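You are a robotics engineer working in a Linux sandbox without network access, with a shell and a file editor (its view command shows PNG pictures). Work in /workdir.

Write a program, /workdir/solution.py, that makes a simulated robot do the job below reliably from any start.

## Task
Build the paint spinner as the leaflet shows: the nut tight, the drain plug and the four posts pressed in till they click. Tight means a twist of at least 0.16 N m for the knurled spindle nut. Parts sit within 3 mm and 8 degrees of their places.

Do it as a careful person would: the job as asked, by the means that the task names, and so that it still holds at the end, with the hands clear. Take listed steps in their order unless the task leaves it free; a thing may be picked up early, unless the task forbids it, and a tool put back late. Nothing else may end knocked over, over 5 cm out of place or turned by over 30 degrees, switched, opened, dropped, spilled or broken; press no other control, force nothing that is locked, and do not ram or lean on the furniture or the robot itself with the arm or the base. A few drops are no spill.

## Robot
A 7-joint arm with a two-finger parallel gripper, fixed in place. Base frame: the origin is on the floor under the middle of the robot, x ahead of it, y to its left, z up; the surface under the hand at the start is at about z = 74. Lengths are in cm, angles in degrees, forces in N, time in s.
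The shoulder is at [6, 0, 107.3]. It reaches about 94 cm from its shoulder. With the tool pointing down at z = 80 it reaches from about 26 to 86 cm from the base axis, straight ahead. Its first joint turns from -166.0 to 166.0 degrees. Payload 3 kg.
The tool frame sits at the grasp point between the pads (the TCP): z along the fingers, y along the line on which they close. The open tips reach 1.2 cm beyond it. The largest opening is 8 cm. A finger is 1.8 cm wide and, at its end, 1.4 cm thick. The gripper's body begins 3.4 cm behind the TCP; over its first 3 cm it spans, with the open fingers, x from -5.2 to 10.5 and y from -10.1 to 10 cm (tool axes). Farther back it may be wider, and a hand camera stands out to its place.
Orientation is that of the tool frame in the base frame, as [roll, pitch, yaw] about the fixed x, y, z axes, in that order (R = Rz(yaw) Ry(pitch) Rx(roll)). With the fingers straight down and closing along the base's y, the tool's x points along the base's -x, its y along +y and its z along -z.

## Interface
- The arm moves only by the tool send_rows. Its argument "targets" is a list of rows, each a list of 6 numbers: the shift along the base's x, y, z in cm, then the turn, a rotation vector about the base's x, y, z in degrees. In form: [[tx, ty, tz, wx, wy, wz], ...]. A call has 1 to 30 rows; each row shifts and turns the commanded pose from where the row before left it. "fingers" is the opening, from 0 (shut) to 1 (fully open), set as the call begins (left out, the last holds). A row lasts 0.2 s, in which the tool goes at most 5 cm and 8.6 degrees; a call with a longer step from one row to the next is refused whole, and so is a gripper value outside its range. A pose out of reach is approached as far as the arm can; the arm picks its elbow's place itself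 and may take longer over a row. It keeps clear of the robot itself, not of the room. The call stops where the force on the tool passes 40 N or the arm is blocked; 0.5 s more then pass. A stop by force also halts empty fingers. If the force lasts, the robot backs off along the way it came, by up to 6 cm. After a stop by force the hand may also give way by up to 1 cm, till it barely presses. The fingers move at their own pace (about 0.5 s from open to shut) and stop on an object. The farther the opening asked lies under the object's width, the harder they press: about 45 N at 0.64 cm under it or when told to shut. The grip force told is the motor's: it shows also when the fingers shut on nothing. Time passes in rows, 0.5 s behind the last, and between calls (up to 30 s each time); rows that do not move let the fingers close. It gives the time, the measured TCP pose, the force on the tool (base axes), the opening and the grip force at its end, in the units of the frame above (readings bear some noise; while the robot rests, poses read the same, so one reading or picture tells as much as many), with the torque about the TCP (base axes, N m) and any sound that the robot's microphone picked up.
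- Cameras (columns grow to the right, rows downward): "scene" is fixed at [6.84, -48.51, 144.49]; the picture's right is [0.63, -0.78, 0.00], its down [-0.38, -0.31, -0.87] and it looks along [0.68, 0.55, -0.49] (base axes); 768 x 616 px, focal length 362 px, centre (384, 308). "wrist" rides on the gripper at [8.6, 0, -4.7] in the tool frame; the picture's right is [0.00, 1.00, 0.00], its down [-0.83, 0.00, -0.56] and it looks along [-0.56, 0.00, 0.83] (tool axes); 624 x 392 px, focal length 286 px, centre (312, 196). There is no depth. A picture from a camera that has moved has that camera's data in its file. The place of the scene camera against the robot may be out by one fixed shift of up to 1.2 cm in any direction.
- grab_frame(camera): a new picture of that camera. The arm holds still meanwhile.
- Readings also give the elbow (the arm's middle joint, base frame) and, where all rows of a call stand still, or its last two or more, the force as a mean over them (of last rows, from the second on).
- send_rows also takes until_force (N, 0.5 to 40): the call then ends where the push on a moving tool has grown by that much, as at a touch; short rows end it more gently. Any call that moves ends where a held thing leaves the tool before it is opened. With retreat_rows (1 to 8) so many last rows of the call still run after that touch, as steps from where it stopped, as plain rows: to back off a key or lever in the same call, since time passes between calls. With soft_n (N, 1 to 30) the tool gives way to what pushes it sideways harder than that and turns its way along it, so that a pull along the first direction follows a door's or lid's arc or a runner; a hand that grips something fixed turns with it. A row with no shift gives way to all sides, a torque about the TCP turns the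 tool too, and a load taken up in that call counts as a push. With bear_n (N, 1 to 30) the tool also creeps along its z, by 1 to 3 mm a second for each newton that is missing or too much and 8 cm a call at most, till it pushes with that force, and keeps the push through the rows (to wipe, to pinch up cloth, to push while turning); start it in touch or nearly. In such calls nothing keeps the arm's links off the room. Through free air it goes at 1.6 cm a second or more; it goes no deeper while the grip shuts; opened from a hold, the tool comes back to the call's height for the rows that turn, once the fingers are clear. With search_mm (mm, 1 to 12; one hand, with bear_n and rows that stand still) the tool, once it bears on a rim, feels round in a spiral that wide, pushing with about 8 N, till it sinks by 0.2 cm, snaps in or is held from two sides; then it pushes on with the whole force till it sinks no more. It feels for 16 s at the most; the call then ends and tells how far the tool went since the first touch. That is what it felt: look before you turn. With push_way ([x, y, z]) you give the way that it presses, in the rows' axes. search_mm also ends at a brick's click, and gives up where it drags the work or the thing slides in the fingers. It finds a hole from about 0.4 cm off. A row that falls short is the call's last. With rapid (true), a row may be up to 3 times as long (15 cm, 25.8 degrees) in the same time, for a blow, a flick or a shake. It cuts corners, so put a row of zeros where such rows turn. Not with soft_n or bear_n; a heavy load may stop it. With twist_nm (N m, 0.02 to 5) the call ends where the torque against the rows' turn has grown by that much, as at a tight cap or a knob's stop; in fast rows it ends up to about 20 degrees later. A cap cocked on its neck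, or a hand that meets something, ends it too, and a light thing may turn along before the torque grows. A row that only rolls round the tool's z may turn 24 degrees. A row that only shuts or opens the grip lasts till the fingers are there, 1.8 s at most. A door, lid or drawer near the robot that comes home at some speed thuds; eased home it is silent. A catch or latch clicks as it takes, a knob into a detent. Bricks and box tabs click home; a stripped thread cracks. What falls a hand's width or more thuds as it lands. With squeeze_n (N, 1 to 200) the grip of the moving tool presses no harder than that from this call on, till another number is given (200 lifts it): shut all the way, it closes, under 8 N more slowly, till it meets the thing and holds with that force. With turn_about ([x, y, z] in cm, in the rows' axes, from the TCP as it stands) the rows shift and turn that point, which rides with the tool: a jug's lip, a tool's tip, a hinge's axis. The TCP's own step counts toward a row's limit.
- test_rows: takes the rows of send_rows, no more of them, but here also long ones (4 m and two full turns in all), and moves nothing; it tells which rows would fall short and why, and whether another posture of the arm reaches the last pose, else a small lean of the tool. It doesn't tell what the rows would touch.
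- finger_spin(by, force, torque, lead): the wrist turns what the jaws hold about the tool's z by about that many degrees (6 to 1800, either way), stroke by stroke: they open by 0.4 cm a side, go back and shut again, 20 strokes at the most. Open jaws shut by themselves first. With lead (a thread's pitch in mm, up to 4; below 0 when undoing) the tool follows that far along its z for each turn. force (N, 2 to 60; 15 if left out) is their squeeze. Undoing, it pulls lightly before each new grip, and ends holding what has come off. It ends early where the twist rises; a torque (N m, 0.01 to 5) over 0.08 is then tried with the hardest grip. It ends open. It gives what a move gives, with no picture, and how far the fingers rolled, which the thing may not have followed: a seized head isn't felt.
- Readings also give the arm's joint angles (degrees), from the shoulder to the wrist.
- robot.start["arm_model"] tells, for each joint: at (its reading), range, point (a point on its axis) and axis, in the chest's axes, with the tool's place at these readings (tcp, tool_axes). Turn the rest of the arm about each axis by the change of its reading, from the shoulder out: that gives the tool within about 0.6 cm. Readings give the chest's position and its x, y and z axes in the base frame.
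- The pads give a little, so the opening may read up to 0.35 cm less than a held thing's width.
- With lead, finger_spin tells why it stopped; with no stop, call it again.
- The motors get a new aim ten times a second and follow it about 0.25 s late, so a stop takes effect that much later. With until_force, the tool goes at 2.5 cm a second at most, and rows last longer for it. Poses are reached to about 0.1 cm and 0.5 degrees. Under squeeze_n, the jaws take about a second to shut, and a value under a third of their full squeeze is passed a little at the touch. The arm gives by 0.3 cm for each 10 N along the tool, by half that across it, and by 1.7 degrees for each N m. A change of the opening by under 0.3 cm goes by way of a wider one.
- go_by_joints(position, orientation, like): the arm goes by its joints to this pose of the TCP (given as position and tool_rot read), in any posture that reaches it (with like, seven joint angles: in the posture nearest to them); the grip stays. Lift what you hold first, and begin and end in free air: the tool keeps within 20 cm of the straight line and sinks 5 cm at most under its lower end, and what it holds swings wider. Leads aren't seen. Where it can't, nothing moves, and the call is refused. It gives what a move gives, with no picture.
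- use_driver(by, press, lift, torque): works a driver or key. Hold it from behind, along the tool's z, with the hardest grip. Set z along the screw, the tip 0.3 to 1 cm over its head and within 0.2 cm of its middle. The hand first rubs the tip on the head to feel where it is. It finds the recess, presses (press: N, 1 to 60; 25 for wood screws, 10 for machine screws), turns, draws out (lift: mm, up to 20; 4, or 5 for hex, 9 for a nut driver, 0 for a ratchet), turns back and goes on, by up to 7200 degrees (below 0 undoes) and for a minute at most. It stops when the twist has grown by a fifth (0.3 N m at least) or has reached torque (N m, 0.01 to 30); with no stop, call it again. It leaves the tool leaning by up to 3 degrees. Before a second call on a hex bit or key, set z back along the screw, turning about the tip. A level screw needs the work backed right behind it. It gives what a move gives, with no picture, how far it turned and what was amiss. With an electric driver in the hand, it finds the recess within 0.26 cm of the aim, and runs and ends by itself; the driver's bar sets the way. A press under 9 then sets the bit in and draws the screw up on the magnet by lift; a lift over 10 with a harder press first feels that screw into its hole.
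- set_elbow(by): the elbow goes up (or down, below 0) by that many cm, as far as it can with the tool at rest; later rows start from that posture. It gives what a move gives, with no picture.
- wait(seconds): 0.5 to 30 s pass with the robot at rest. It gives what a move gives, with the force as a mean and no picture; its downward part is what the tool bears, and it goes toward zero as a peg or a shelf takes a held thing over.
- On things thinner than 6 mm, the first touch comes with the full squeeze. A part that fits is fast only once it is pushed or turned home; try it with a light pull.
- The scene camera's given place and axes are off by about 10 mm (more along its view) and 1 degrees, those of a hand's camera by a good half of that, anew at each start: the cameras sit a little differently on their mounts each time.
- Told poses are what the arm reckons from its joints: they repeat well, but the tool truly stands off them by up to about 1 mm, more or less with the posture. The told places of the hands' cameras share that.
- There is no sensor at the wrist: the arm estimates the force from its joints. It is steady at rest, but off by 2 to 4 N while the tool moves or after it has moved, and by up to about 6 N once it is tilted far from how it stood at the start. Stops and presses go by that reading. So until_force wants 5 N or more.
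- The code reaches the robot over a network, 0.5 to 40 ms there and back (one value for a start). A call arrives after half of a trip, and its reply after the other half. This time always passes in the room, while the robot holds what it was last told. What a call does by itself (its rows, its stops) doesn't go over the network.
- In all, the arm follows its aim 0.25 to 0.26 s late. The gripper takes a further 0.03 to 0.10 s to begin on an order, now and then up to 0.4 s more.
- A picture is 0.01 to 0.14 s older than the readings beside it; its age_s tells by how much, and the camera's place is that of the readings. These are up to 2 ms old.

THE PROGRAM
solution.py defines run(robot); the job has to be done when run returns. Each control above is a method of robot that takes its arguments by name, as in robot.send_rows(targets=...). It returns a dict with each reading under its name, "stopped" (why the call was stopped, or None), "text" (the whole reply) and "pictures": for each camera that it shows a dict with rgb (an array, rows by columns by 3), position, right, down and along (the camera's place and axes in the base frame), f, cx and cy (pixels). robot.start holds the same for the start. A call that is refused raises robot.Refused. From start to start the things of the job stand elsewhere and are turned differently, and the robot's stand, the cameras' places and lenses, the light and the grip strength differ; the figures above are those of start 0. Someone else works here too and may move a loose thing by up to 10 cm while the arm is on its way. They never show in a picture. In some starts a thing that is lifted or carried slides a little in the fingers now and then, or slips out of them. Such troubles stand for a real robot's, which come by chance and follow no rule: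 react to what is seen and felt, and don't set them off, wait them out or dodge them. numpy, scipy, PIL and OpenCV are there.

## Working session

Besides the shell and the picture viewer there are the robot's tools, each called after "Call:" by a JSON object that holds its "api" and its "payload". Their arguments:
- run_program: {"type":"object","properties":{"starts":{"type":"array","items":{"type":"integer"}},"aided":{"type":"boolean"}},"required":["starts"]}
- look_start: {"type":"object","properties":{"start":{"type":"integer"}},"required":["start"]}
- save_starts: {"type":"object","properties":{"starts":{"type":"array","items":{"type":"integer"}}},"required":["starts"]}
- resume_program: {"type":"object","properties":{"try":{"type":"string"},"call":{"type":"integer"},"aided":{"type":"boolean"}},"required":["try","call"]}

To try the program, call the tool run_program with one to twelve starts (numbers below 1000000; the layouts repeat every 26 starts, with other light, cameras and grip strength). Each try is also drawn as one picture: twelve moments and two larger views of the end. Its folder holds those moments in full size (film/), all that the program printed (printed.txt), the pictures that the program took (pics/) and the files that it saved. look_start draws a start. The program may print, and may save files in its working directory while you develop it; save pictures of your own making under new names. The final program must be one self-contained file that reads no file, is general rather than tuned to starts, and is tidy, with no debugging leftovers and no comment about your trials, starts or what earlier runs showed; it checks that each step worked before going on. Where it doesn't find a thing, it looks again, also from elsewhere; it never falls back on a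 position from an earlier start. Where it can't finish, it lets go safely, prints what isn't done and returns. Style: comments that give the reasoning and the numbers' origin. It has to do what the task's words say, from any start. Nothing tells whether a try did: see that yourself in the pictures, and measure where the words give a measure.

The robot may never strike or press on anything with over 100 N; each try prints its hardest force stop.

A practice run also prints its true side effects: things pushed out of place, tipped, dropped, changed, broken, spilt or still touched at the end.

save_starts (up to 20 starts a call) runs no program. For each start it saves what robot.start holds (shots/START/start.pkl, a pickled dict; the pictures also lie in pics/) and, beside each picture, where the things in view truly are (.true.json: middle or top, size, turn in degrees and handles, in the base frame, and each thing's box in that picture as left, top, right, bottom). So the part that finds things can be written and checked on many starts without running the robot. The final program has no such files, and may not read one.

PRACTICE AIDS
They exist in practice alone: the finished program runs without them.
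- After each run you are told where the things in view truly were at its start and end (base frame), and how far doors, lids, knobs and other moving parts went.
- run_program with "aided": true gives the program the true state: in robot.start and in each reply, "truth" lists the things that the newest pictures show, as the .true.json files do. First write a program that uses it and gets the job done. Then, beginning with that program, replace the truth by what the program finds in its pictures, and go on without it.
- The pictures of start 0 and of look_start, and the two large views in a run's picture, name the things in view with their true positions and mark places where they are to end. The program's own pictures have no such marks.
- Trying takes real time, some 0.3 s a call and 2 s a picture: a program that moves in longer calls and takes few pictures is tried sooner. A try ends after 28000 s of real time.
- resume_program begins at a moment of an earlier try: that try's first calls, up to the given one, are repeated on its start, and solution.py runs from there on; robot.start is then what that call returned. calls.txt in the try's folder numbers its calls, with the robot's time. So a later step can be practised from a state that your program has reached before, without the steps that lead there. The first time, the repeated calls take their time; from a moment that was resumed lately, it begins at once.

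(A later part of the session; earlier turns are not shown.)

```bash
cd /workdir && wc -l src/*.py && cat src/i_job.py
```

```text
   131 src/a_head.py
   170 src/b_shape.py
    97 src/c_parts.py
   269 src/d_fit.py
   164 src/e_find.py
   206 src/f_motion.py
   223 src/g_plan.py
   296 src/h_bench.py
   741 src/i_job.py
  2297 total
# ---------------------------------------------------------------- handling parts

RAKE_STROKE = 14  # more than the 10 cm by which someone may have moved a part


class Hands(Bench):
    """Picks parts up and puts them down."""

    def confirm(self, part):
        """A last look from just above the part: someone may have moved it or its neighbours."""
        known, view, seen, screens = len(self.loose), self.look(), copy.copy(part), self.others(part)
        # A part that was doubted, and then found again at the same place, is taken on trust.
        if colour_support(part, [view], screens)[1] > 0.6 and length(part.centre - self.doubted) > 0.2:
            fit([seen], [view], STANDING, (5, 3, 2), screens)
            if length(seen.centre - part.centre) > 0.3 or support(seen, [view], screens) < FOUND:
                self.doubted = part.centre
                self.lose(part)
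        if len(self.loose) < known:
            raise Setback(f"the {self.missing[-1].kind} has moved")

    def come_down(self, tool, opening):
        """Lowers the open fingers to the pose; the last stretch slowly, as the table may be near."""
        arm = self.arm
        arm.open(opening)
        self.check_move(arm.approach(tool.shifted(Z * 0.6), 0.5))
        arm.feel(tool, 0.12)
        self.check_move(arm.near(tool, 0.4, 2.5))

    def pick(self, part, how):
        """Takes the part as planned, and lifts it if the fingers' opening shows that they have it."""
        arm = self.arm
        self.travel(how.tool.shifted(Z * 7))
        self.confirm(part)
        self.come_down(how.tool, how.opening)
        if is_flat_washer(part):
            # It is thinner than the arm is exact: feel for what it lies on, and stay just off that.
            untouched = arm.feel(how.tool.shifted(-Z * 0.7), 0.04, 5)
            arm.settle(how.tool.at_height(arm.pose.p[2] + 0.05 + 0.5 * untouched), (0.1, 0.1, 0.035))
        else:
            arm.settle(how.tool)
        arm.shut()
        if abs(how.grip.R[2, 1]) > 0.25 and abs(arm.opening / part.shape.height - 1) < 0.25:
            self.hold_by_faces(part)
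        elif max(how.width - 0.5, 0.1) < arm.opening < how.width + 0.4:
            self.held, self.grip, self.held_width = part, how.grip, arm.opening
        else:
            arm.open(how.opening)
            self.lose(part)
            raise Setback(f"the fingers missed the {part.kind}")
        self.check_move(arm.feel(arm.aim.shifted(Z * 2), 0.3, 15))

    def release(self):
        self.arm.open(self.held_width + PLAY)
        self.held = None

    def descend(self):
        """Brings the held part to just over a free spot. Returns the tool's pose that would set it down."""
        arm, part = self.arm, self.held
        for again in range(4):
            spot = self.free_spot(part)
            target = best_target(self.grip, self.held_width, resting(part.kind, spot, self.grip), self.obstacles())[1]
            if target:
                tool = target @ self.grip
                self.travel(tool.shifted(Z * 6))
                if arm.approach(tool.shifted(Z), 0.4) or arm.near(tool, 1.5, 2.5):
                    return tool
                if again:
                    # Touching early here too, the part must hang lower than it did. A loose grip lets it yield.
                    arm.follow([arm.aim, tool], 0.15, fingers=0.0, squeeze_n=5, until_force=12)
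                    return arm.aim
            self.shunned.append(spot)
        raise Setback(f"there is no place to set the {part.kind} down")

    def set_down(self):
        """Puts the held part on the table."""
        arm, part, tool = self.arm, self.held, self.descend()
        if not arm.feel(tool.shifted(-Z * 0.05), 0.08):
            arm.follow([arm.aim.shifted(Z * 0.12)])  # or the fingertips might scrape as they open
        self.check_hold()
        if part.is_on_edge and "arm" in part.kind:
            self.lay_flat()
        elif part.is_on_edge:
            # Rubbed along the table in a loose grip, its rim comes to stand flat.
            rub = [arm.aim.shifted(-Z * 0.6 - part.pose.axis * LEVEL * way) for way in (0, 1.5)]
            arm.follow([arm.aim, *rub, rub[1].shifted(Z * 0.15)], 0.15, fingers=0.0, squeeze_n=5)
        self.release()
        arm.follow([arm.aim.shifted(-3 * arm.aim.axis)], 1)  # out from under whatever leans on a finger
        self.inspect(part)

    def lay_flat(self):
        """Lowers an arm that stands on its far end, and lets it swivel between the pads meanwhile."""
        arm, part = self.arm, self.held
        side = X * np.sign(self.grip.p[0])
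        pads, end = self.grip.into(side * ARM_HOLE + Z * HOLDS[part.kind].point), part.pose.out(-side * ARM_END)
        fall, rise = turn_of(swing(part.pose.axis, Z)), turn_of(swing(arm.aim.axis, -Z))
        way = [Pose(end + turn(fall * share) @ (arm.aim.out(pads) - end) + Z * 0.5 * share,
                    turn(rise * share) @ arm.aim.R) @ Pose(-pads) for share in np.linspace(0, 1, 28)]
        arm.follow(way, fingers=0.0, squeeze_n=5)
        part.put(end + turn(fall) @ (part.centre - end), turn(fall) @ part.pose.R)

    def put_aside(self, part):
        """Gives, for a grip, the targets on a free spot of the table."""
        return functools.partial(resting, part.kind, self.free_spot(part))

    def move_aside(self, part):
        """Takes the part to a free spot. Tells whether there was a grip for that."""
        how = plan(part, self.put_aside(part), self.obstacles(part))
        if how.tool:
            self.pick(part, how)
            self.set_down()
        return bool(how.tool)

    def strokes(self, part):
        """Yields a cost, a tool pose and a way for each stroke that would slide the part somewhere.

        The shut fingers push it from behind, or draw it along under their tips, pressed 0.25 cm (8 N).
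        """
        skin = part.pose.out(part.shape.skin)
        ways = np.vstack([ring(3.5, 12), ring(6, 36), ring(13, 36)]) @ turn(-Z * part.pose.yaw)
        low, top = np.percentile(skin[:, 2], (0, 100))
        clearances = np.minimum(self.clearance(part, skin + 0.8 * ways[:, None]), 2.5).mean(1)
        for way, clearance in zip(ways, clearances):
            swept, frame = skin + np.linspace(0, way, 14)[:, None], upright(part.centre * LEVEL, heading(way))
            if any(other.shape.gap(other.pose.into(swept)).min() < -0.3 for other in self.others(part)):
                continue
            back, front = np.percentile(frame.into(skin)[:, 0], (0, 100))
            touches = [(abs(y) + z - low, (back - 2.2, y, z))
                       for y in (0, 0.9, -0.9) for z in (low + 0.3, top - 0.5) if top - low > 0.7]
            touches += [(0.5, (x, 0, top - 0.25)) for x in (0, 0.6 * front) if part.is_level]
            for (cost, tip), yaw, lean in itertools.product(touches, range(0, 360, 90), range(-45, 16, 15)):
                if tip[1] and lean and yaw % 180:
                    continue  # both set and leaning aside, the fingers would pass a small part by
                tool = frame @ Pose(tip, hand_turn(yaw, lean)) @ Pose([-0.9 * np.sign(lean), 0, -TIP])
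                yield cost + abs(lean) / 60 + length(way) / 10 - 3 * clearance, tool, way

    def nudge(self, part):
        """Slides the part off what it leans on, or out of a corner. Tells whether there was room to."""
        obstacles, targets_for, best = self.obstacles(part), self.put_aside(part), (np.inf, None, None)

        @functools.cache
        def is_dead_end(*way):
            return not plan(Thing(part.kind, part.pose.shifted(0.8 * np.array(way))), targets_for, obstacles).tool

        for cost, tool, way in sorted(self.strokes(part), key=first):
            effort = 0
            for shift in np.linspace(0, way, 9):
                if cost + effort < best[0]:
                    effort = max(effort, obstacles.cost(tool.shifted(shift), 0, 0))
            if cost + effort < best[0]:
                effort += 5 * is_dead_end(*way)
            best = min(best, (cost + effort, tool, way), key=first)
        _, tool, way = best
        if tool:
            self.shunned.append(part.centre + way)  # so that a second stroke would take another way
            self.travel(tool.shifted(Z * 6))
            self.come_down(tool, 0)
            self.arm.follow([tool, tool.shifted(way)], 0.3, until_force=20)
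            self.find_again(part)
        return bool(tool)

    def rake_strokes(self, part):
        """Yields a cost and a pose for each way in which an arm can slant down behind the part.

        With its end on the table it draws most surely; at the part's half height it reaches farthest.
        """
        for aside, slant, height in itertools.product((0, 15, -15, 30, -30), (35, 25, 18), (TABLE, part.centre[2])):
            frame = upright(part.centre, bearing_of(part.centre) + aside).at_height(height)
            room = self.clearance(part, frame.out(-np.outer(range(3, RAKE_STROKE), X))).min(initial=4)
            x, _, z = frame.into(part.pose.out(part.shape.skin)).T
            end = Pose(X * (max(x + z / np.tan(np.radians(slant))) + 0.7), turn(Y * slant))
            for pose in alike("red arm", frame @ end @ Pose(-X * ARM_END)):
                for face in (pose, pose @ SHAPES["red arm"].flip):
                    yield 8 - room - slant / 10 + abs(aside) / 20 + 2 * (height > TABLE), face

    def rake(self, part):
        """Draws a part from beyond reach with the end of a loose arm. Tells whether there was a way to."""
        strokes, plans = list(self.rake_strokes(part)), []
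        for bar in without(self.missing + self.loose, part):
            if "arm" in bar.kind:
                self.inspect(bar)
                # The hand has to lean so far that the pads cover only a third as much of the arm as usual.
                plans.append((plan(bar, lambda _: strokes, self.obstacles(bar), cover=1 / 3), bar))
        how, bar = min(plans, key=lambda option: option[0].cost, default=(NO_PLAN, None))
        if not how.tool:
            if bar:  # laid elsewhere, it may allow that grip the next time
                self.shunned.append(bar.centre)
                self.move_aside(bar)
            return False
        target = best_target(how.grip, how.width, strokes, self.obstacles(bar))[1]
        tool, way = target @ how.grip, RAKE_STROKE * unit((target.p - part.centre) * LEVEL)
        self.pick(bar, how)
        self.travel(tool.shifted(Z * 6))
        self.check_move(self.arm.approach(tool, 0.3))
        self.arm.feel(tool.shifted(way), 0.3, 12)
        part.pose = part.pose.shifted(way)
        self.set_down()
        self.find_again(part)
        return True

    def hindrance(self, part, neighbours):
        """The neighbour that is most in the way, if the part could be taken but for its neighbours."""
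        how = plan(part, self.put_aside(part), self.obstacles(part, *neighbours))

        def room(other):
            obstacle = Obstacles([other], self.arm.lens)
            return -np.inf if obstacle.covers(part) else obstacle.room(how.tool, how.opening, how.width)

        return how.tool and min(neighbours, key=room, default=None)

    def shift(self, part, waiting=()):
        """Moves a part to where it is easy to take, or else whatever loose part is in its way."""
        # A leaning washer is apt to twist out of the fingers.
        if part.kind == "washer" and not part.is_level and self.nudge(part) or self.move_aside(part):
            return
        gaps = {other: Obstacles([other], self.arm.lens).gap(part.shape, part.pose)
                for other in without(self.loose, part, *waiting) if len(waiting) < 2}
        neighbours = [other for other in sorted(gaps, key=gaps.get) if gaps[other] < 8]
        neighbour = self.hindrance(part, neighbours)
        if not neighbour:
            if self.nudge(part) or range_of(part.centre) > EASY_RANGE and self.rake(part):
                return
            if not neighbours or gaps[neighbours[0]] > 4:
                raise Setback(f"the fingers can't get at the {part.kind}")
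        self.shift(neighbour or neighbours[0], (*waiting, part))

    def fetch(self, part, targets):
        """Takes the part in a grip that will bring it to one of the targets, and returns that one."""
        def targets_for(grip):
            # Only a part held squarely, by a hand that leans under 70 degrees, is placed exactly enough.
            return [(0, pose) for pose in targets if abs(grip.R[2, 1]) < 0.05 and pose.R[2] @ grip.axis < -0.35]

        for _ in range(4):
            how = plan(part, targets_for, self.obstacles(part))
            if how.tool:
                target = best_target(how.grip, how.width, targets_for(how.grip), self.obstacles(part))[1]
                self.pick(part, how)
                return target
            self.shunned.append(part.centre)
            self.shift(part)
        raise Setback(f"no grip brings the {part.kind} to its place")

    def see_in_hand(self):
        """Corrects the grip by how far the held part has slid or swung between the pads."""
        view, part, tool = self.look(), self.held, self.arm.pose
        self.check_hold()
        seen, unmoved = copy.copy(part), copy.copy(part)
        if part.kind == "bowl":
            # Held by its rim, it always swings by a few degrees, which moves its middle by half a cm.
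            fit([seen], [view], (0.3, 0.05, 0.3, 2, 5, 4), (20, 12, 8, 5, 3, 2), pivot=tool)
            moved = edge_support(seen, [view], []) > FOUND
        else:
            slide(seen, [view], square(1.3, 0.05) @ tool.R[:, [0, 2, 1]].T, self.built)
            fit([seen], [view], (0.3, 0.1, 0.3, 1, 10, 1), (6, 4, 3, 2), self.built, pivot=tool)
            fit([unmoved], [view], (0.1, 0.1, 0.1, 1, 3, 1), (4, 3, 2), self.built, pivot=tool)
            # One picture tells the place to 0.3 cm, so only a clear slide counts.
            moved = (length((seen.centre - part.centre) * LEVEL) > 0.4 and
                     support(seen, [view], self.built) > max(FOUND, support(unmoved, [view], self.built) + 0.2))
        if moved:
            self.grip = part.pose.shifted((seen.pose.p - part.pose.p) * LEVEL).inverse() @ tool


# ---------------------------------------------------------------- building

class Seat(collections.namedtuple("Seat", "height ledge")):
    """A part's underside over the table: at its place, and on the last ledge that it can catch on."""

    @property
    def leeway(self):
        """How high a seated part may look: halfway to the ledge, as pictures tell heights to 0.35 cm."""
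        return np.clip((self.ledge - self.height) / 2, 0.45, 1)


SPINDLE_TOP, SHOULDER_TOP, HUB_TOP, COLLAR_TOP = SHAPES["foot"].height, 13.4, 13.13, 6.0
SEATS = {
    "bowl": Seat(2.0, COLLAR_TOP),
    "sleeve": Seat(6.2, SHOULDER_TOP),
< truncated lines 287-450 >
... self.shift_spinner(nudge)
        if self.fitted("hub"):
            self.follow_rotor(views)

    def sits(self, part):
        """Looks whether the part sits at its seat, and counts it as built if so."""
        kind, seat = part.kind, self.seat(part.kind)
        self.place(part, seat)
        views, screens = self.views_of(part.centre, 17 + part.shape.ball, TWO_SIDES), self.others(part)
        if kind not in PEGS:
            slide(part, views, np.outer(np.arange(-0.2, SPINDLE_TOP - SEATS[kind].height + 0.2, 0.05), Z), screens)
        fit([part], views, SEATED, (5, 3, 2), screens)
        # A post hardly shows against its arm, but the click has told that it is home.
        clicked = kind in PEGS and self.arm.clicked
        if not clicked and support(part, views, screens) < PLAINLY_SEEN.get(kind, GLIMPSED):
            self.lose(part)
            return False
        seated = clicked if kind in PEGS else part.pose.p[2] < seat.p[2] + SEATS[kind].leeway
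        if kind != "bowl":
            part.pose = Pose(seat.p if seated else [*seat.p[:2], part.pose.p[2]], part.pose.R)
        if seated:
            self.loose.remove(part)
            self.built.append(part)
            self.arm.clicked = False
            self.follow_spinner(views)
        return seated

    def from_spindle(self, part):
        return length((part.centre - self.foot.pose.p) * LEVEL)

    def locate(self, part):
        """Measures a loose part anew, or looks for it."""
        if part in self.missing and self.vain_searches > 1 and self.stands():  # it may have rolled under the bowl
            self.move_foot(max(self.stands(), key=lambda spot: length(spot - self.foot.pose.p)))
        self.inspect(part)

    def mount(self, part, again):
        """Brings the part to its seat. After a setback it may lie anywhere, or be there already."""
        if again and part.kind == "plug" and not self.arm.clicked:
            self.find_drain()
        if again and length((part.centre - self.seat(part.kind).p) * LEVEL) < 3 and self.sits(part):
            return
        if again or part in self.missing or part.pose.tilt > 3:
            self.locate(part)
        over_floor = part.lowest - TABLE - SEATS["bowl"].height
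        if self.fitted("red arm") and self.from_spindle(part) < BOWL_WALL and 0 < over_floor < 2:
            self.stranded = part
            return
        if again and self.from_spindle(part) < CLOSE_BY and over_floor < 0:
            if not plan(part, self.put_aside(part), self.obstacles(part)).tool:
                self.bring_out(part)
        self.put_in(part)
        if not self.sits(part):
            raise Setback(f"the {part.kind} does not sit at its place")

    def move_foot(self, spot, within=1.0):
        """Drags the foot, with all that is on it, to the spot by the end of its spindle."""
        arm, foot, lag = self.arm, self.foot, 0.4  # it slides at 5 to 12 N, under which the arm gives
        for _ in range(4):
            way = spot - foot.pose.p
            if length(way) < within:
                return
            # The fingers close along the way: across it, the spindle would roll out from between them.
            yaw = bearing_of(spot) + wrap(heading(way) + 90 - bearing_of(spot), 180)
            tool = Pose(foot.pose.p + Z * (SPINDLE_TOP - 0.1), hand_turn(yaw))
            self.travel(tool.shifted(Z * 4))
            self.come_down(tool, 4.5)
            self.nut_is_tight = False  # if it is on, it is what the fingers hold
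            arm.shut()
            eased = tool.shifted(Z * 0.25)  # a pull of 8 N, or the foot would tip and jam under the hand
            arm.follow([eased, eased.shifted(way + lag * unit(way)), tool.shifted(way)], 0.25, until_force=25)
            arm.open(4.5)
            self.shift_spinner((arm.pose.p - tool.p) * LEVEL)
            self.measure_spinner()
            lag = np.clip(lag + 0.7 * (spot - foot.pose.p) @ unit(way), 0, 0.8)
        if length(spot - foot.pose.p) > 1:
            raise Setback("the foot has not come along")

    def stands(self):
        """The spots near its home to which the spinner can be dragged."""
        surroundings, foot = self.obstacles(*self.built), self.foot
        return [spot for spot in self.home + np.vstack([ring(4, 6), ring(8, 10)]) if range_of(spot) < 76 and all(
            surroundings.gap(thing.shape, thing.pose.shifted((spot - foot.pose.p) * share)) > 0.3
            for thing in self.built[:2] for share in (0.5, 1))]

    def bring_out(self, part):
        """Shifts a part. If the spinner keeps the hand from it, the spinner steps aside first."""
        targets_for = self.put_aside(part)

        def cost(spot):
            moved = [Thing(thing.kind, thing.pose.shifted(spot - self.foot.pose.p)) for thing in self.built]
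            return plan(part, targets_for, Obstacles(self.fixtures + moved, self.arm.lens)).cost

        if cost(self.foot.pose.p) == np.inf:
            spot = min(self.stands(), key=lambda spot: (cost(spot), -length(spot - part.centre)), default=self.home)
            # Where no spot will do for a grip, the farthest still makes room to nudge a part that is close by.
            if cost(spot) < np.inf or self.from_spindle(part) < CLOSE_BY:
                self.move_foot(spot)
        self.shift(part)

    def rake(self, part):
        """With both arms on the spinner there is no rake, and the part is stranded."""
        if self.fitted("yellow arm"):
            self.stranded = part
            raise Setback(f"the {part.kind} is beyond reach")
        return super().rake(part)

    def retrieve(self):
        """Takes the topmost part off the spinner, or at last the stranded one to a free spot.

        The arms have to come off first: they bar the hand from the bowl, and serve as rakes.
        """
        aboard = [part for part in self.loose + self.missing if self.from_spindle(part) < BOWL_WALL]
        part = max([self.stranded, *aboard], key=lambda part: part.lowest)
        if self.fitted("red arm") and part.lowest < TABLE + SEATS["hub"].height:
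            part = self.built[-1]
            if part.kind == "nut":
                self.loosen()
            self.measure_spinner()
            self.loose.append(self.built.pop())
        else:
            self.locate(part)
        self.shift(part)
        if part is self.stranded and self.from_spindle(part) > BOWL_WALL:
            self.stranded = None

    def make_room(self, again):
        """Moves those parts away that the growing spinner would cover or put out of reach."""
        home = self.home
        for part in self.missing + self.loose:
            if part in self.missing or part.pose.tilt > 3:  # free to lean, a shape also fits things that it isn't
                self.inspect(part)
        bowl, red, yellow = (Thing(kind, upright(home + Z * SEATS[kind].height, self.back + yaw))
                             for kind, yaw in (("bowl", 0), ("red arm", 90), ("yellow arm", 0)))
        posts = [Thing("red post", socket) for socket in sockets(red) + sockets(yellow)]
        now, soon, last = (Obstacles([*self.fixtures, Thing("foot", Pose(home)), *more], self.arm.lens)
                           for more in ([], [bowl], [bowl, red, yellow, *posts]))

        def is_crowded(part):
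            then = last if ORDER.index(part.kind) > ORDER.index("red arm") else soon
            harder = plan(part, self.put_aside(part), then).cost - 2
            return harder > 0 and harder >= plan(part, self.put_aside(part), now).cost

        for part in sorted(self.loose, key=lambda part: range_of(part.centre)):
            for _ in range(3):
                if part.kind == "bowl" or part not in self.loose or not is_crowded(part):
                    break
                if again:
                    self.inspect(part)
                self.bring_out(part)

    def find_drain(self):
        """Looks for the drain all round the bowl's floor."""
        bowl = self.fitted("bowl")[0]
        views = self.views_of(bowl.centre, 24, ((-70, -25), (0, -25), (70, -25)))
        self.drain = Thing("drain", Pose([*bowl.pose.p[:2], TABLE + SEATS["bowl"].height]))
        slide(self.drain, views, np.vstack([ring(DRAIN_HOLE + off, 500) for off in (-0.12, 0, 0.12)]), [])
        fit([self.drain], views, STANDING, (4, 3, 2), self.others())
        if support(self.drain, views, [self.foot]) < GLIMPSED:
            raise Setback("the bowl's drain is not to be seen")

    def turn_bowl(self):
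        """Turns the bowl on its collar till the drain is in front, where the leaflet has it."""
        arm, middle = self.arm, self.seat("bowl").p
        for _ in range(4):
            self.find_drain()
            amiss = wrap(self.back + 180 - heading(self.drain.pose.p - middle))
            if abs(amiss) < 5:
                self.bowl_is_turned = True
                return
            strokes = int(abs(amiss) / 120) + 1
            angles = bearing_of(middle) + 180 + np.linspace(-0.5, 0.5, 25) * amiss / strokes
            way = [Pose(middle + toward(a) * BOWL_WALL + Z * HOLDS["bowl"].point, hand_turn(a - 90)) for a in angles]
            for _ in range(strokes):
                self.travel(way[0].shifted(Z * 5))
                self.come_down(way[0], 2)
                arm.shut()
                arm.follow(way[1:], until_force=15)
                arm.open(2)
        raise Setback("the bowl does not turn")

    def twist(self):
        """Turns the nut a little. Returns the twist that it bore: what the wrist loses on letting go.

        That reading is noisy, so it counts no higher than the wrist's springing back bears out.
        """
        arm = self.arm
        arm.shut()
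        arm.follow([Pose(arm.aim.p, turn(-Z * angle) @ arm.aim.R) for angle in (2, 4, 6)])
        torque, yaw = arm.reply["torque"][2], arm.pose.yaw
        arm.open(arm.opening + PLAY)
        return min(torque - arm.reply["torque"][2], wrap(yaw - arm.pose.yaw) / WRIST_GIVE)

    def spin_nut(self, angle, torque):
        """Turns the nut. The hand drifts off the axis meanwhile, so two turns at a time are enough."""
        # At this height the pads cover the nut over its whole run, and keep off the washer.
        tool = Pose(self.foot.pose.p + Z * (NUT_HOME + 1.65), hand_turn(bearing_of(self.foot.pose.p) + 45))
        if length(tool.p - self.arm.pose.p) > 1:
            self.travel(tool.shifted(Z * 4))
        self.come_down(tool, 2 * SHAPES["nut"].radius + 1.5 * PLAY)
        self.arm.settle(tool)
        self.arm.spin(angle, torque, float(np.copysign(PITCH, angle)))
        return tool

    def loosen(self):
        """Runs the nut up till it sits loose on the thread's end."""
        arm, nut, self.nut_is_tight = self.arm, self.fitted("nut")[0], False
        for _ in range(6):
            tool = self.spin_nut(-720, 5 * TIGHT)
            if arm.opening < 2 * nut.shape.radius + 0.2:  # the fingers keep hold of what has come off
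                arm.feel(arm.aim.at_height(tool.p[2]), 0.1)
                arm.open(arm.opening + PLAY)
                nut.pose = self.seat("nut")
                return
        raise Setback("the nut does not come off")

    def tighten(self):
        """Runs the nut down, and measures both its twist and its height."""
        arm, nut, home = self.arm, self.fitted("nut")[0], self.foot.pose.p + Z * NUT_HOME
        for turns in range(2, 13, 2):
            self.spin_nut(720, 1.5 * TIGHT)
            # The pads slide before the thread could strip, and often before the full twist is on.
            if (arm.stopped or turns > 6) and max(self.twist() for _ in range(5)) > 1.25 * TIGHT:
                break
        else:
            raise Setback("the nut does not get tight")
        nut.pose = Pose(home)
        views, seen = self.views_of(nut.centre, 20, TWO_SIDES), copy.copy(nut)
        self.follow_spinner(views)
        slide(seen, views, np.outer(np.arange(-0.2, 1.2, 0.05), Z), self.others(nut))
        if seen.pose.p[2] > home[2] + 0.4:
            raise Setback("the nut is tight without being down on the washer")
        self.nut_is_tight = True

    def insist(self, step, *arguments):
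        """Takes a step, and after a setback frees the hand and takes it again. Tells whether it worked."""
        for again in range(ATTEMPTS):
            try:
                if self.held:
                    self.set_down()
                step(*arguments, again)
                return True
            except (Setback, self.arm.robot.Refused) as setback:
                print(f"Setback: {setback}.")
            except (ValueError, IndexError, cv2.error) as error:  # a picture with nothing in it to measure
                print(f"Setback: the pictures make no sense ({error}).")
        return False

    def unmounted(self):
        """The parts still to go on, in the leaflet's order; of two alike, the nearer one first."""
        return sorted(self.missing + self.loose, key=lambda part: (ORDER.index(part.kind), self.from_spindle(part)))

    def advance(self, again):
        """Takes the first of the leaflet's steps that is still to do."""
        if again:
            self.measure_spinner()
        if self.stranded:
            self.retrieve()
        elif self.has_loose_pin():
            self.press_pins()
        elif self.fitted("bowl") and not self.bowl_is_turned:
            self.turn_bowl()
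        elif self.fitted("nut") and not self.nut_is_tight:
            self.tighten()
        else:
            self.mount(self.unmounted()[0], again)

    def build(self):
        """Goes through the leaflet till the end, or till a step can't be taken."""
        if not self.insist(self.survey):
            return
        self.home, stuck = self.foot.pose.p, False
        self.insist(self.make_room)
        for _ in range(3 * len(ORDER)):
            if length(self.foot.pose.p - self.home) > 1:
                self.insist(lambda _: self.move_foot(self.home, 0.3))
            if stuck or not self.undone():
                return
            stuck = not self.insist(self.advance)

    def step_back(self, _):
        bearing = bearing_of(self.arm.aim.p)
        self.travel(Pose(around(bearing, 45, TABLE + 28), hand_turn(bearing)))

    def withdraw(self):
        """Takes the hand away. A part that no free spot would take is lowered on what is under it."""
        if not self.insist(self.step_back) and self.held:
            self.arm.approach(self.arm.aim.shifted(Z * (TABLE - self.held.lowest)), 0.3)
            self.release()
            self.insist(self.step_back)

    def undone(self):
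        parts = [f"{part.kind} not in place" for part in self.unmounted()]
        return parts + ["nut not tight"] * (not self.nut_is_tight) + ["a pin not clicked home"] * self.has_loose_pin()


def run(robot):
    builder = Builder(robot)
    builder.build()
    builder.withdraw()
    undone = builder.undone()
    print(f"Not done: {', '.join(undone)}." if undone else "The paint spinner is built.")
```

```bash
cd /workdir && sed -n 286,452p src/i_job.py
```

```text
# These need more support: a grey ring's empty seat is grey and round too, and an arm may hang aslant.
PLAINLY_SEEN = {"bearing": 0.66, "washer": 0.66, "red arm": 0.58, "yellow arm": 0.66}
NUT_HOME = 13.5   # the tight nut's underside, on the washer
PITCH = 1.25      # mm, an M8 thread's
TIGHT = 0.16      # N m, as the task says
CLOSE_BY = 24     # from the spindle: the bowl's radius and half the hand's width
ORDER = ("bowl", "plug", "sleeve", "bearing", "shield", "hub", "red arm", "yellow arm", "washer", "nut",
         "red post", "red post", "yellow post", "yellow post")
# Where to try when a part catches: a sunflower's spiral, as dense as the nut's play of 0.1 cm needs.
ASIDES = [toward(137.5 * k) * 0.09 * np.sqrt(k + 1) for k in range(1, 28)]
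CLICK_FORCES = (14, 20)  # a pin clicks at about 9 N; much more would only bend the arms
ATTEMPTS = 8


class Builder(Hands):
    """Takes the leaflet's steps, and sees that each has worked."""

    def __init__(self, robot):
        super().__init__(robot)
        self.home = self.drain = self.stranded = None
        self.bowl_is_turned = self.nut_is_tight = False

    def seat(self, kind):
        """Where the next part of this kind belongs. As in the leaflet, the yellow arm points back."""
        if kind == "plug":
            return Pose(self.drain.pose.p + Z * (BOWL_FLOOR - PEGS[kind]))
        if kind in PEGS:
            free = [socket.p for socket in sockets(self.fitted(kind.replace("post", "arm"))[0])
                    if all(length(socket.p - post.pose.p) > ARM_HOLE for post in self.fitted(kind))]
            # The hole that is farther back comes first, so that the hand needn't reach over a post.
            return Pose(max(free, key=lambda hole: hole @ toward(self.back + 45)))
        yaw = self.back
        if kind == "red arm":
            yaw += 90 + wrap(self.fitted("hub")[0].pose.yaw - self.back, 90)
        elif kind == "yellow arm":
            yaw = self.fitted("red arm")[0].pose.yaw + 90
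        return upright(self.foot.pose.p + Z * SEATS[kind].height, yaw)

    def lower(self, tool, slack):
        """Lowers the held part to the tool pose, or to within the slack of it, feeling for the way on."""
        arm, goal = self.arm, tool
        for aside in ASIDES:
            arrived = arm.feel(goal, 0.2)
            self.check_hold()
            height = arm.pose.p[2] - goal.p[2]
            if arrived or height < slack:
                return
            goal = tool.shifted(aside * (2 if self.held.kind == "bowl" else 1))
            lifted = goal.shifted(Z * (height + 0.3))
            if arm.feel(lifted, 0.2):
                arm.settle(lifted, 0.1)
        raise Setback(f"the {self.held.kind} does not go down")

    def click_in(self):
        """Presses the held pin home."""
        for force in CLICK_FORCES:
            self.arm.press(force, 4)
            if self.arm.clicked:
                return
        raise Setback(f"the {self.held.kind} does not click")

    def pins(self):
        return [part for part in self.built if part.kind in PEGS]

    def has_loose_pin(self):
        return self.arm.pins_home < len(self.pins())

    def press_pins(self):
        """Bears on each pin with the shut fingers, till the one that has come loose clicks or proves gone."""
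        arm = self.arm
        for pin in self.pins()[::-1]:
            top, obstacles = pin.pose.p + Z * (pin.shape.height + TIP), self.obstacles(pin)
            tools = (Pose(top, hand_turn(bearing_of(top) + yaw)) for yaw in (0, 45, -45, 90))
            tool = next((tool for tool in tools if obstacles.cost(tool, 0, 0) < np.inf), None)
            if tool:
                self.travel(tool.shifted(Z * 6))
                self.come_down(tool.shifted(Z), 0)
                if arm.feel(tool.shifted(-Z * 1.5), 0.1, CLICK_FORCES[0]):
                    self.built.remove(pin)
                    self.missing.append(pin)
                arm.clicked = False
                if not self.has_loose_pin():
                    return
        raise Setback("a pin has come loose, and does not click again")

    def put_in(self, part):
        """Fetches the part, brings it down on its seat and lets it go."""
        arm, kind, seat = self.arm, part.kind, self.seat(part.kind)
        mouth = seat.p[2] + PEGS[kind] if kind in PEGS else TABLE + SPINDLE_TOP
        # The spindle's end stops the palm, so a ring can only be started on it and slides the rest.
        started = seat.p[2] if kind in PEGS or kind == "bowl" else max(mouth - 2.2, seat.p[2] + 0.7)
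        target = self.fetch(part, alike(kind, seat.at_height(started)))
        underside = target.p[2] - Thing(kind, target).lowest  # not 0 for a part that goes on upside down

        def tool_at(z):
            return target.at_height(z + underside) @ self.grip

        self.travel(tool_at(mouth + 2))
        if kind not in ("plug", "washer"):  # too little of those shows between the fingers
            self.see_in_hand()
        if arm.approach(tool_at(mouth + 0.6), 0.3):
            arm.settle(tool_at(mouth + 0.6))
        self.check_hold()
        if kind in PEGS:
            self.click_in()
        else:
            obstacles = self.obstacles()
            depth = next((z for z in np.arange(seat.p[2], started, 0.1)
                          if obstacles.room(tool_at(z), self.held_width + PLAY, self.held_width) > 0.25), started)
            self.lower(tool_at(depth), TABLE + SEATS[kind].ledge - 0.3 - depth)
        self.release()

    def shift_spinner(self, way):
        for thing in filter(None, [*self.built, self.drain]):
            thing.pose = thing.pose.shifted(way)

    def measure_spinner(self):
        """Finds the spinner anew after a drag or a setback, which may have shifted it."""
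        if not self.fitted("bowl"):
            self.measure_foot(self.foot)
            return
        views, bowl = self.views_of(self.foot.pose.p + Z * 12, 22, THREE_SIDES), self.fitted("bowl")[0]
        seen = copy.copy(bowl)
        slide(seen, views, square(10, 0.13), self.others(bowl))
        if length(seen.centre - bowl.centre) > 0.5:  # more than the play on its collar and the rim's width
            self.shift_spinner(seen.centre - bowl.centre)
        self.follow_spinner(views)

    def follow_rotor(self, views):
        """The hub spins freely with all that is on it, so it is fitted from every angle."""
        rotor = [part for part in self.built if part.kind in ORDER[ORDER.index("hub"):]]
        top, axle = rotor[:3][-1], self.foot.pose.p

        def turned(thing, angle):
            return upright(axle, angle) @ Pose(-axle) @ thing.pose

        def fit_from(angle):
            seen = Thing(top.kind, turned(top, angle))
            fit([seen], views, SEATED, (5, 3, 2), [self.foot])
            return support(seen, views, [self.foot]) - abs(angle) / 2000, wrap(seen.pose.yaw - top.pose.yaw)

        scores, angles = np.transpose([fit_from(angle) for angle in range(-90, 90, 5)])
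        # On the hub's small square, equally good fits scatter by 3 degrees: all the play that an arm has.
        angle = angles[(scores > scores.max() - 0.03) & (abs(angles - angles[scores.argmax()]) < 10)].mean()
        for thing in rotor:
            thing.pose = turned(thing, angle)
        fit(rotor[1:3], views, (0.1, 0.1, 0, 0, 0, 10), (8, 5, 3, 2), self.others())  # each has its own play

    def follow_spinner(self, views):
        """Lays what is built on the pictures anew, as the foot may have been nudged."""
        stack = [copy.copy(thing) for thing in self.built if thing.kind not in (*PEGS, "bowl")]
        fit(stack, views, (0.3, 0.3, 0, 0, 0, 3), (8, 5, 3, 2), stack + self.fitted("bowl"), pivot=self.foot.pose)
        nudge = stack[0].pose.p - self.foot.pose.p
        if length(nudge) > 0.17:  # two pictures tell it to about 0.1 cm
            self.shift_spinner(nudge)
        if self.fitted("hub"):
            self.follow_rotor(views)

    def sits(self, part):
        """Looks whether the part sits at its seat, and counts it as built if so."""
        kind, seat = part.kind, self.seat(part.kind)
        self.place(part, seat)
        views, screens = self.views_of(part.centre, 17 + part.shape.ball, TWO_SIDES), self.others(part)
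        if kind not in PEGS:
            slide(part, views, np.outer(np.arange(-0.2, SPINDLE_TOP - SEATS[kind].height + 0.2, 0.05), Z), screens)
        fit([part], views, SEATED, (5, 3, 2), screens)
        # A post hardly shows against its arm, but the click has told that it is home.
```

```bash
cd /workdir && grep -n "" runs/081_start431/out.txt | awk -F: '$0 ~ /./' | sed -n '/ 56[0-9] /,$p' | cut -c1-230 | head -70; ls runs/081_start431 runs/081_start428
```

```text
runs/081_start428:
calls.txt
film
film.png
io.txt
out.txt
pics
printed.txt
rec.pkl
solution.py
table.pkl

runs/081_start431:
calls.txt
film
film.png
io.txt
out.txt
pics
printed.txt
rec.pkl
solution.py
table.pkl
```

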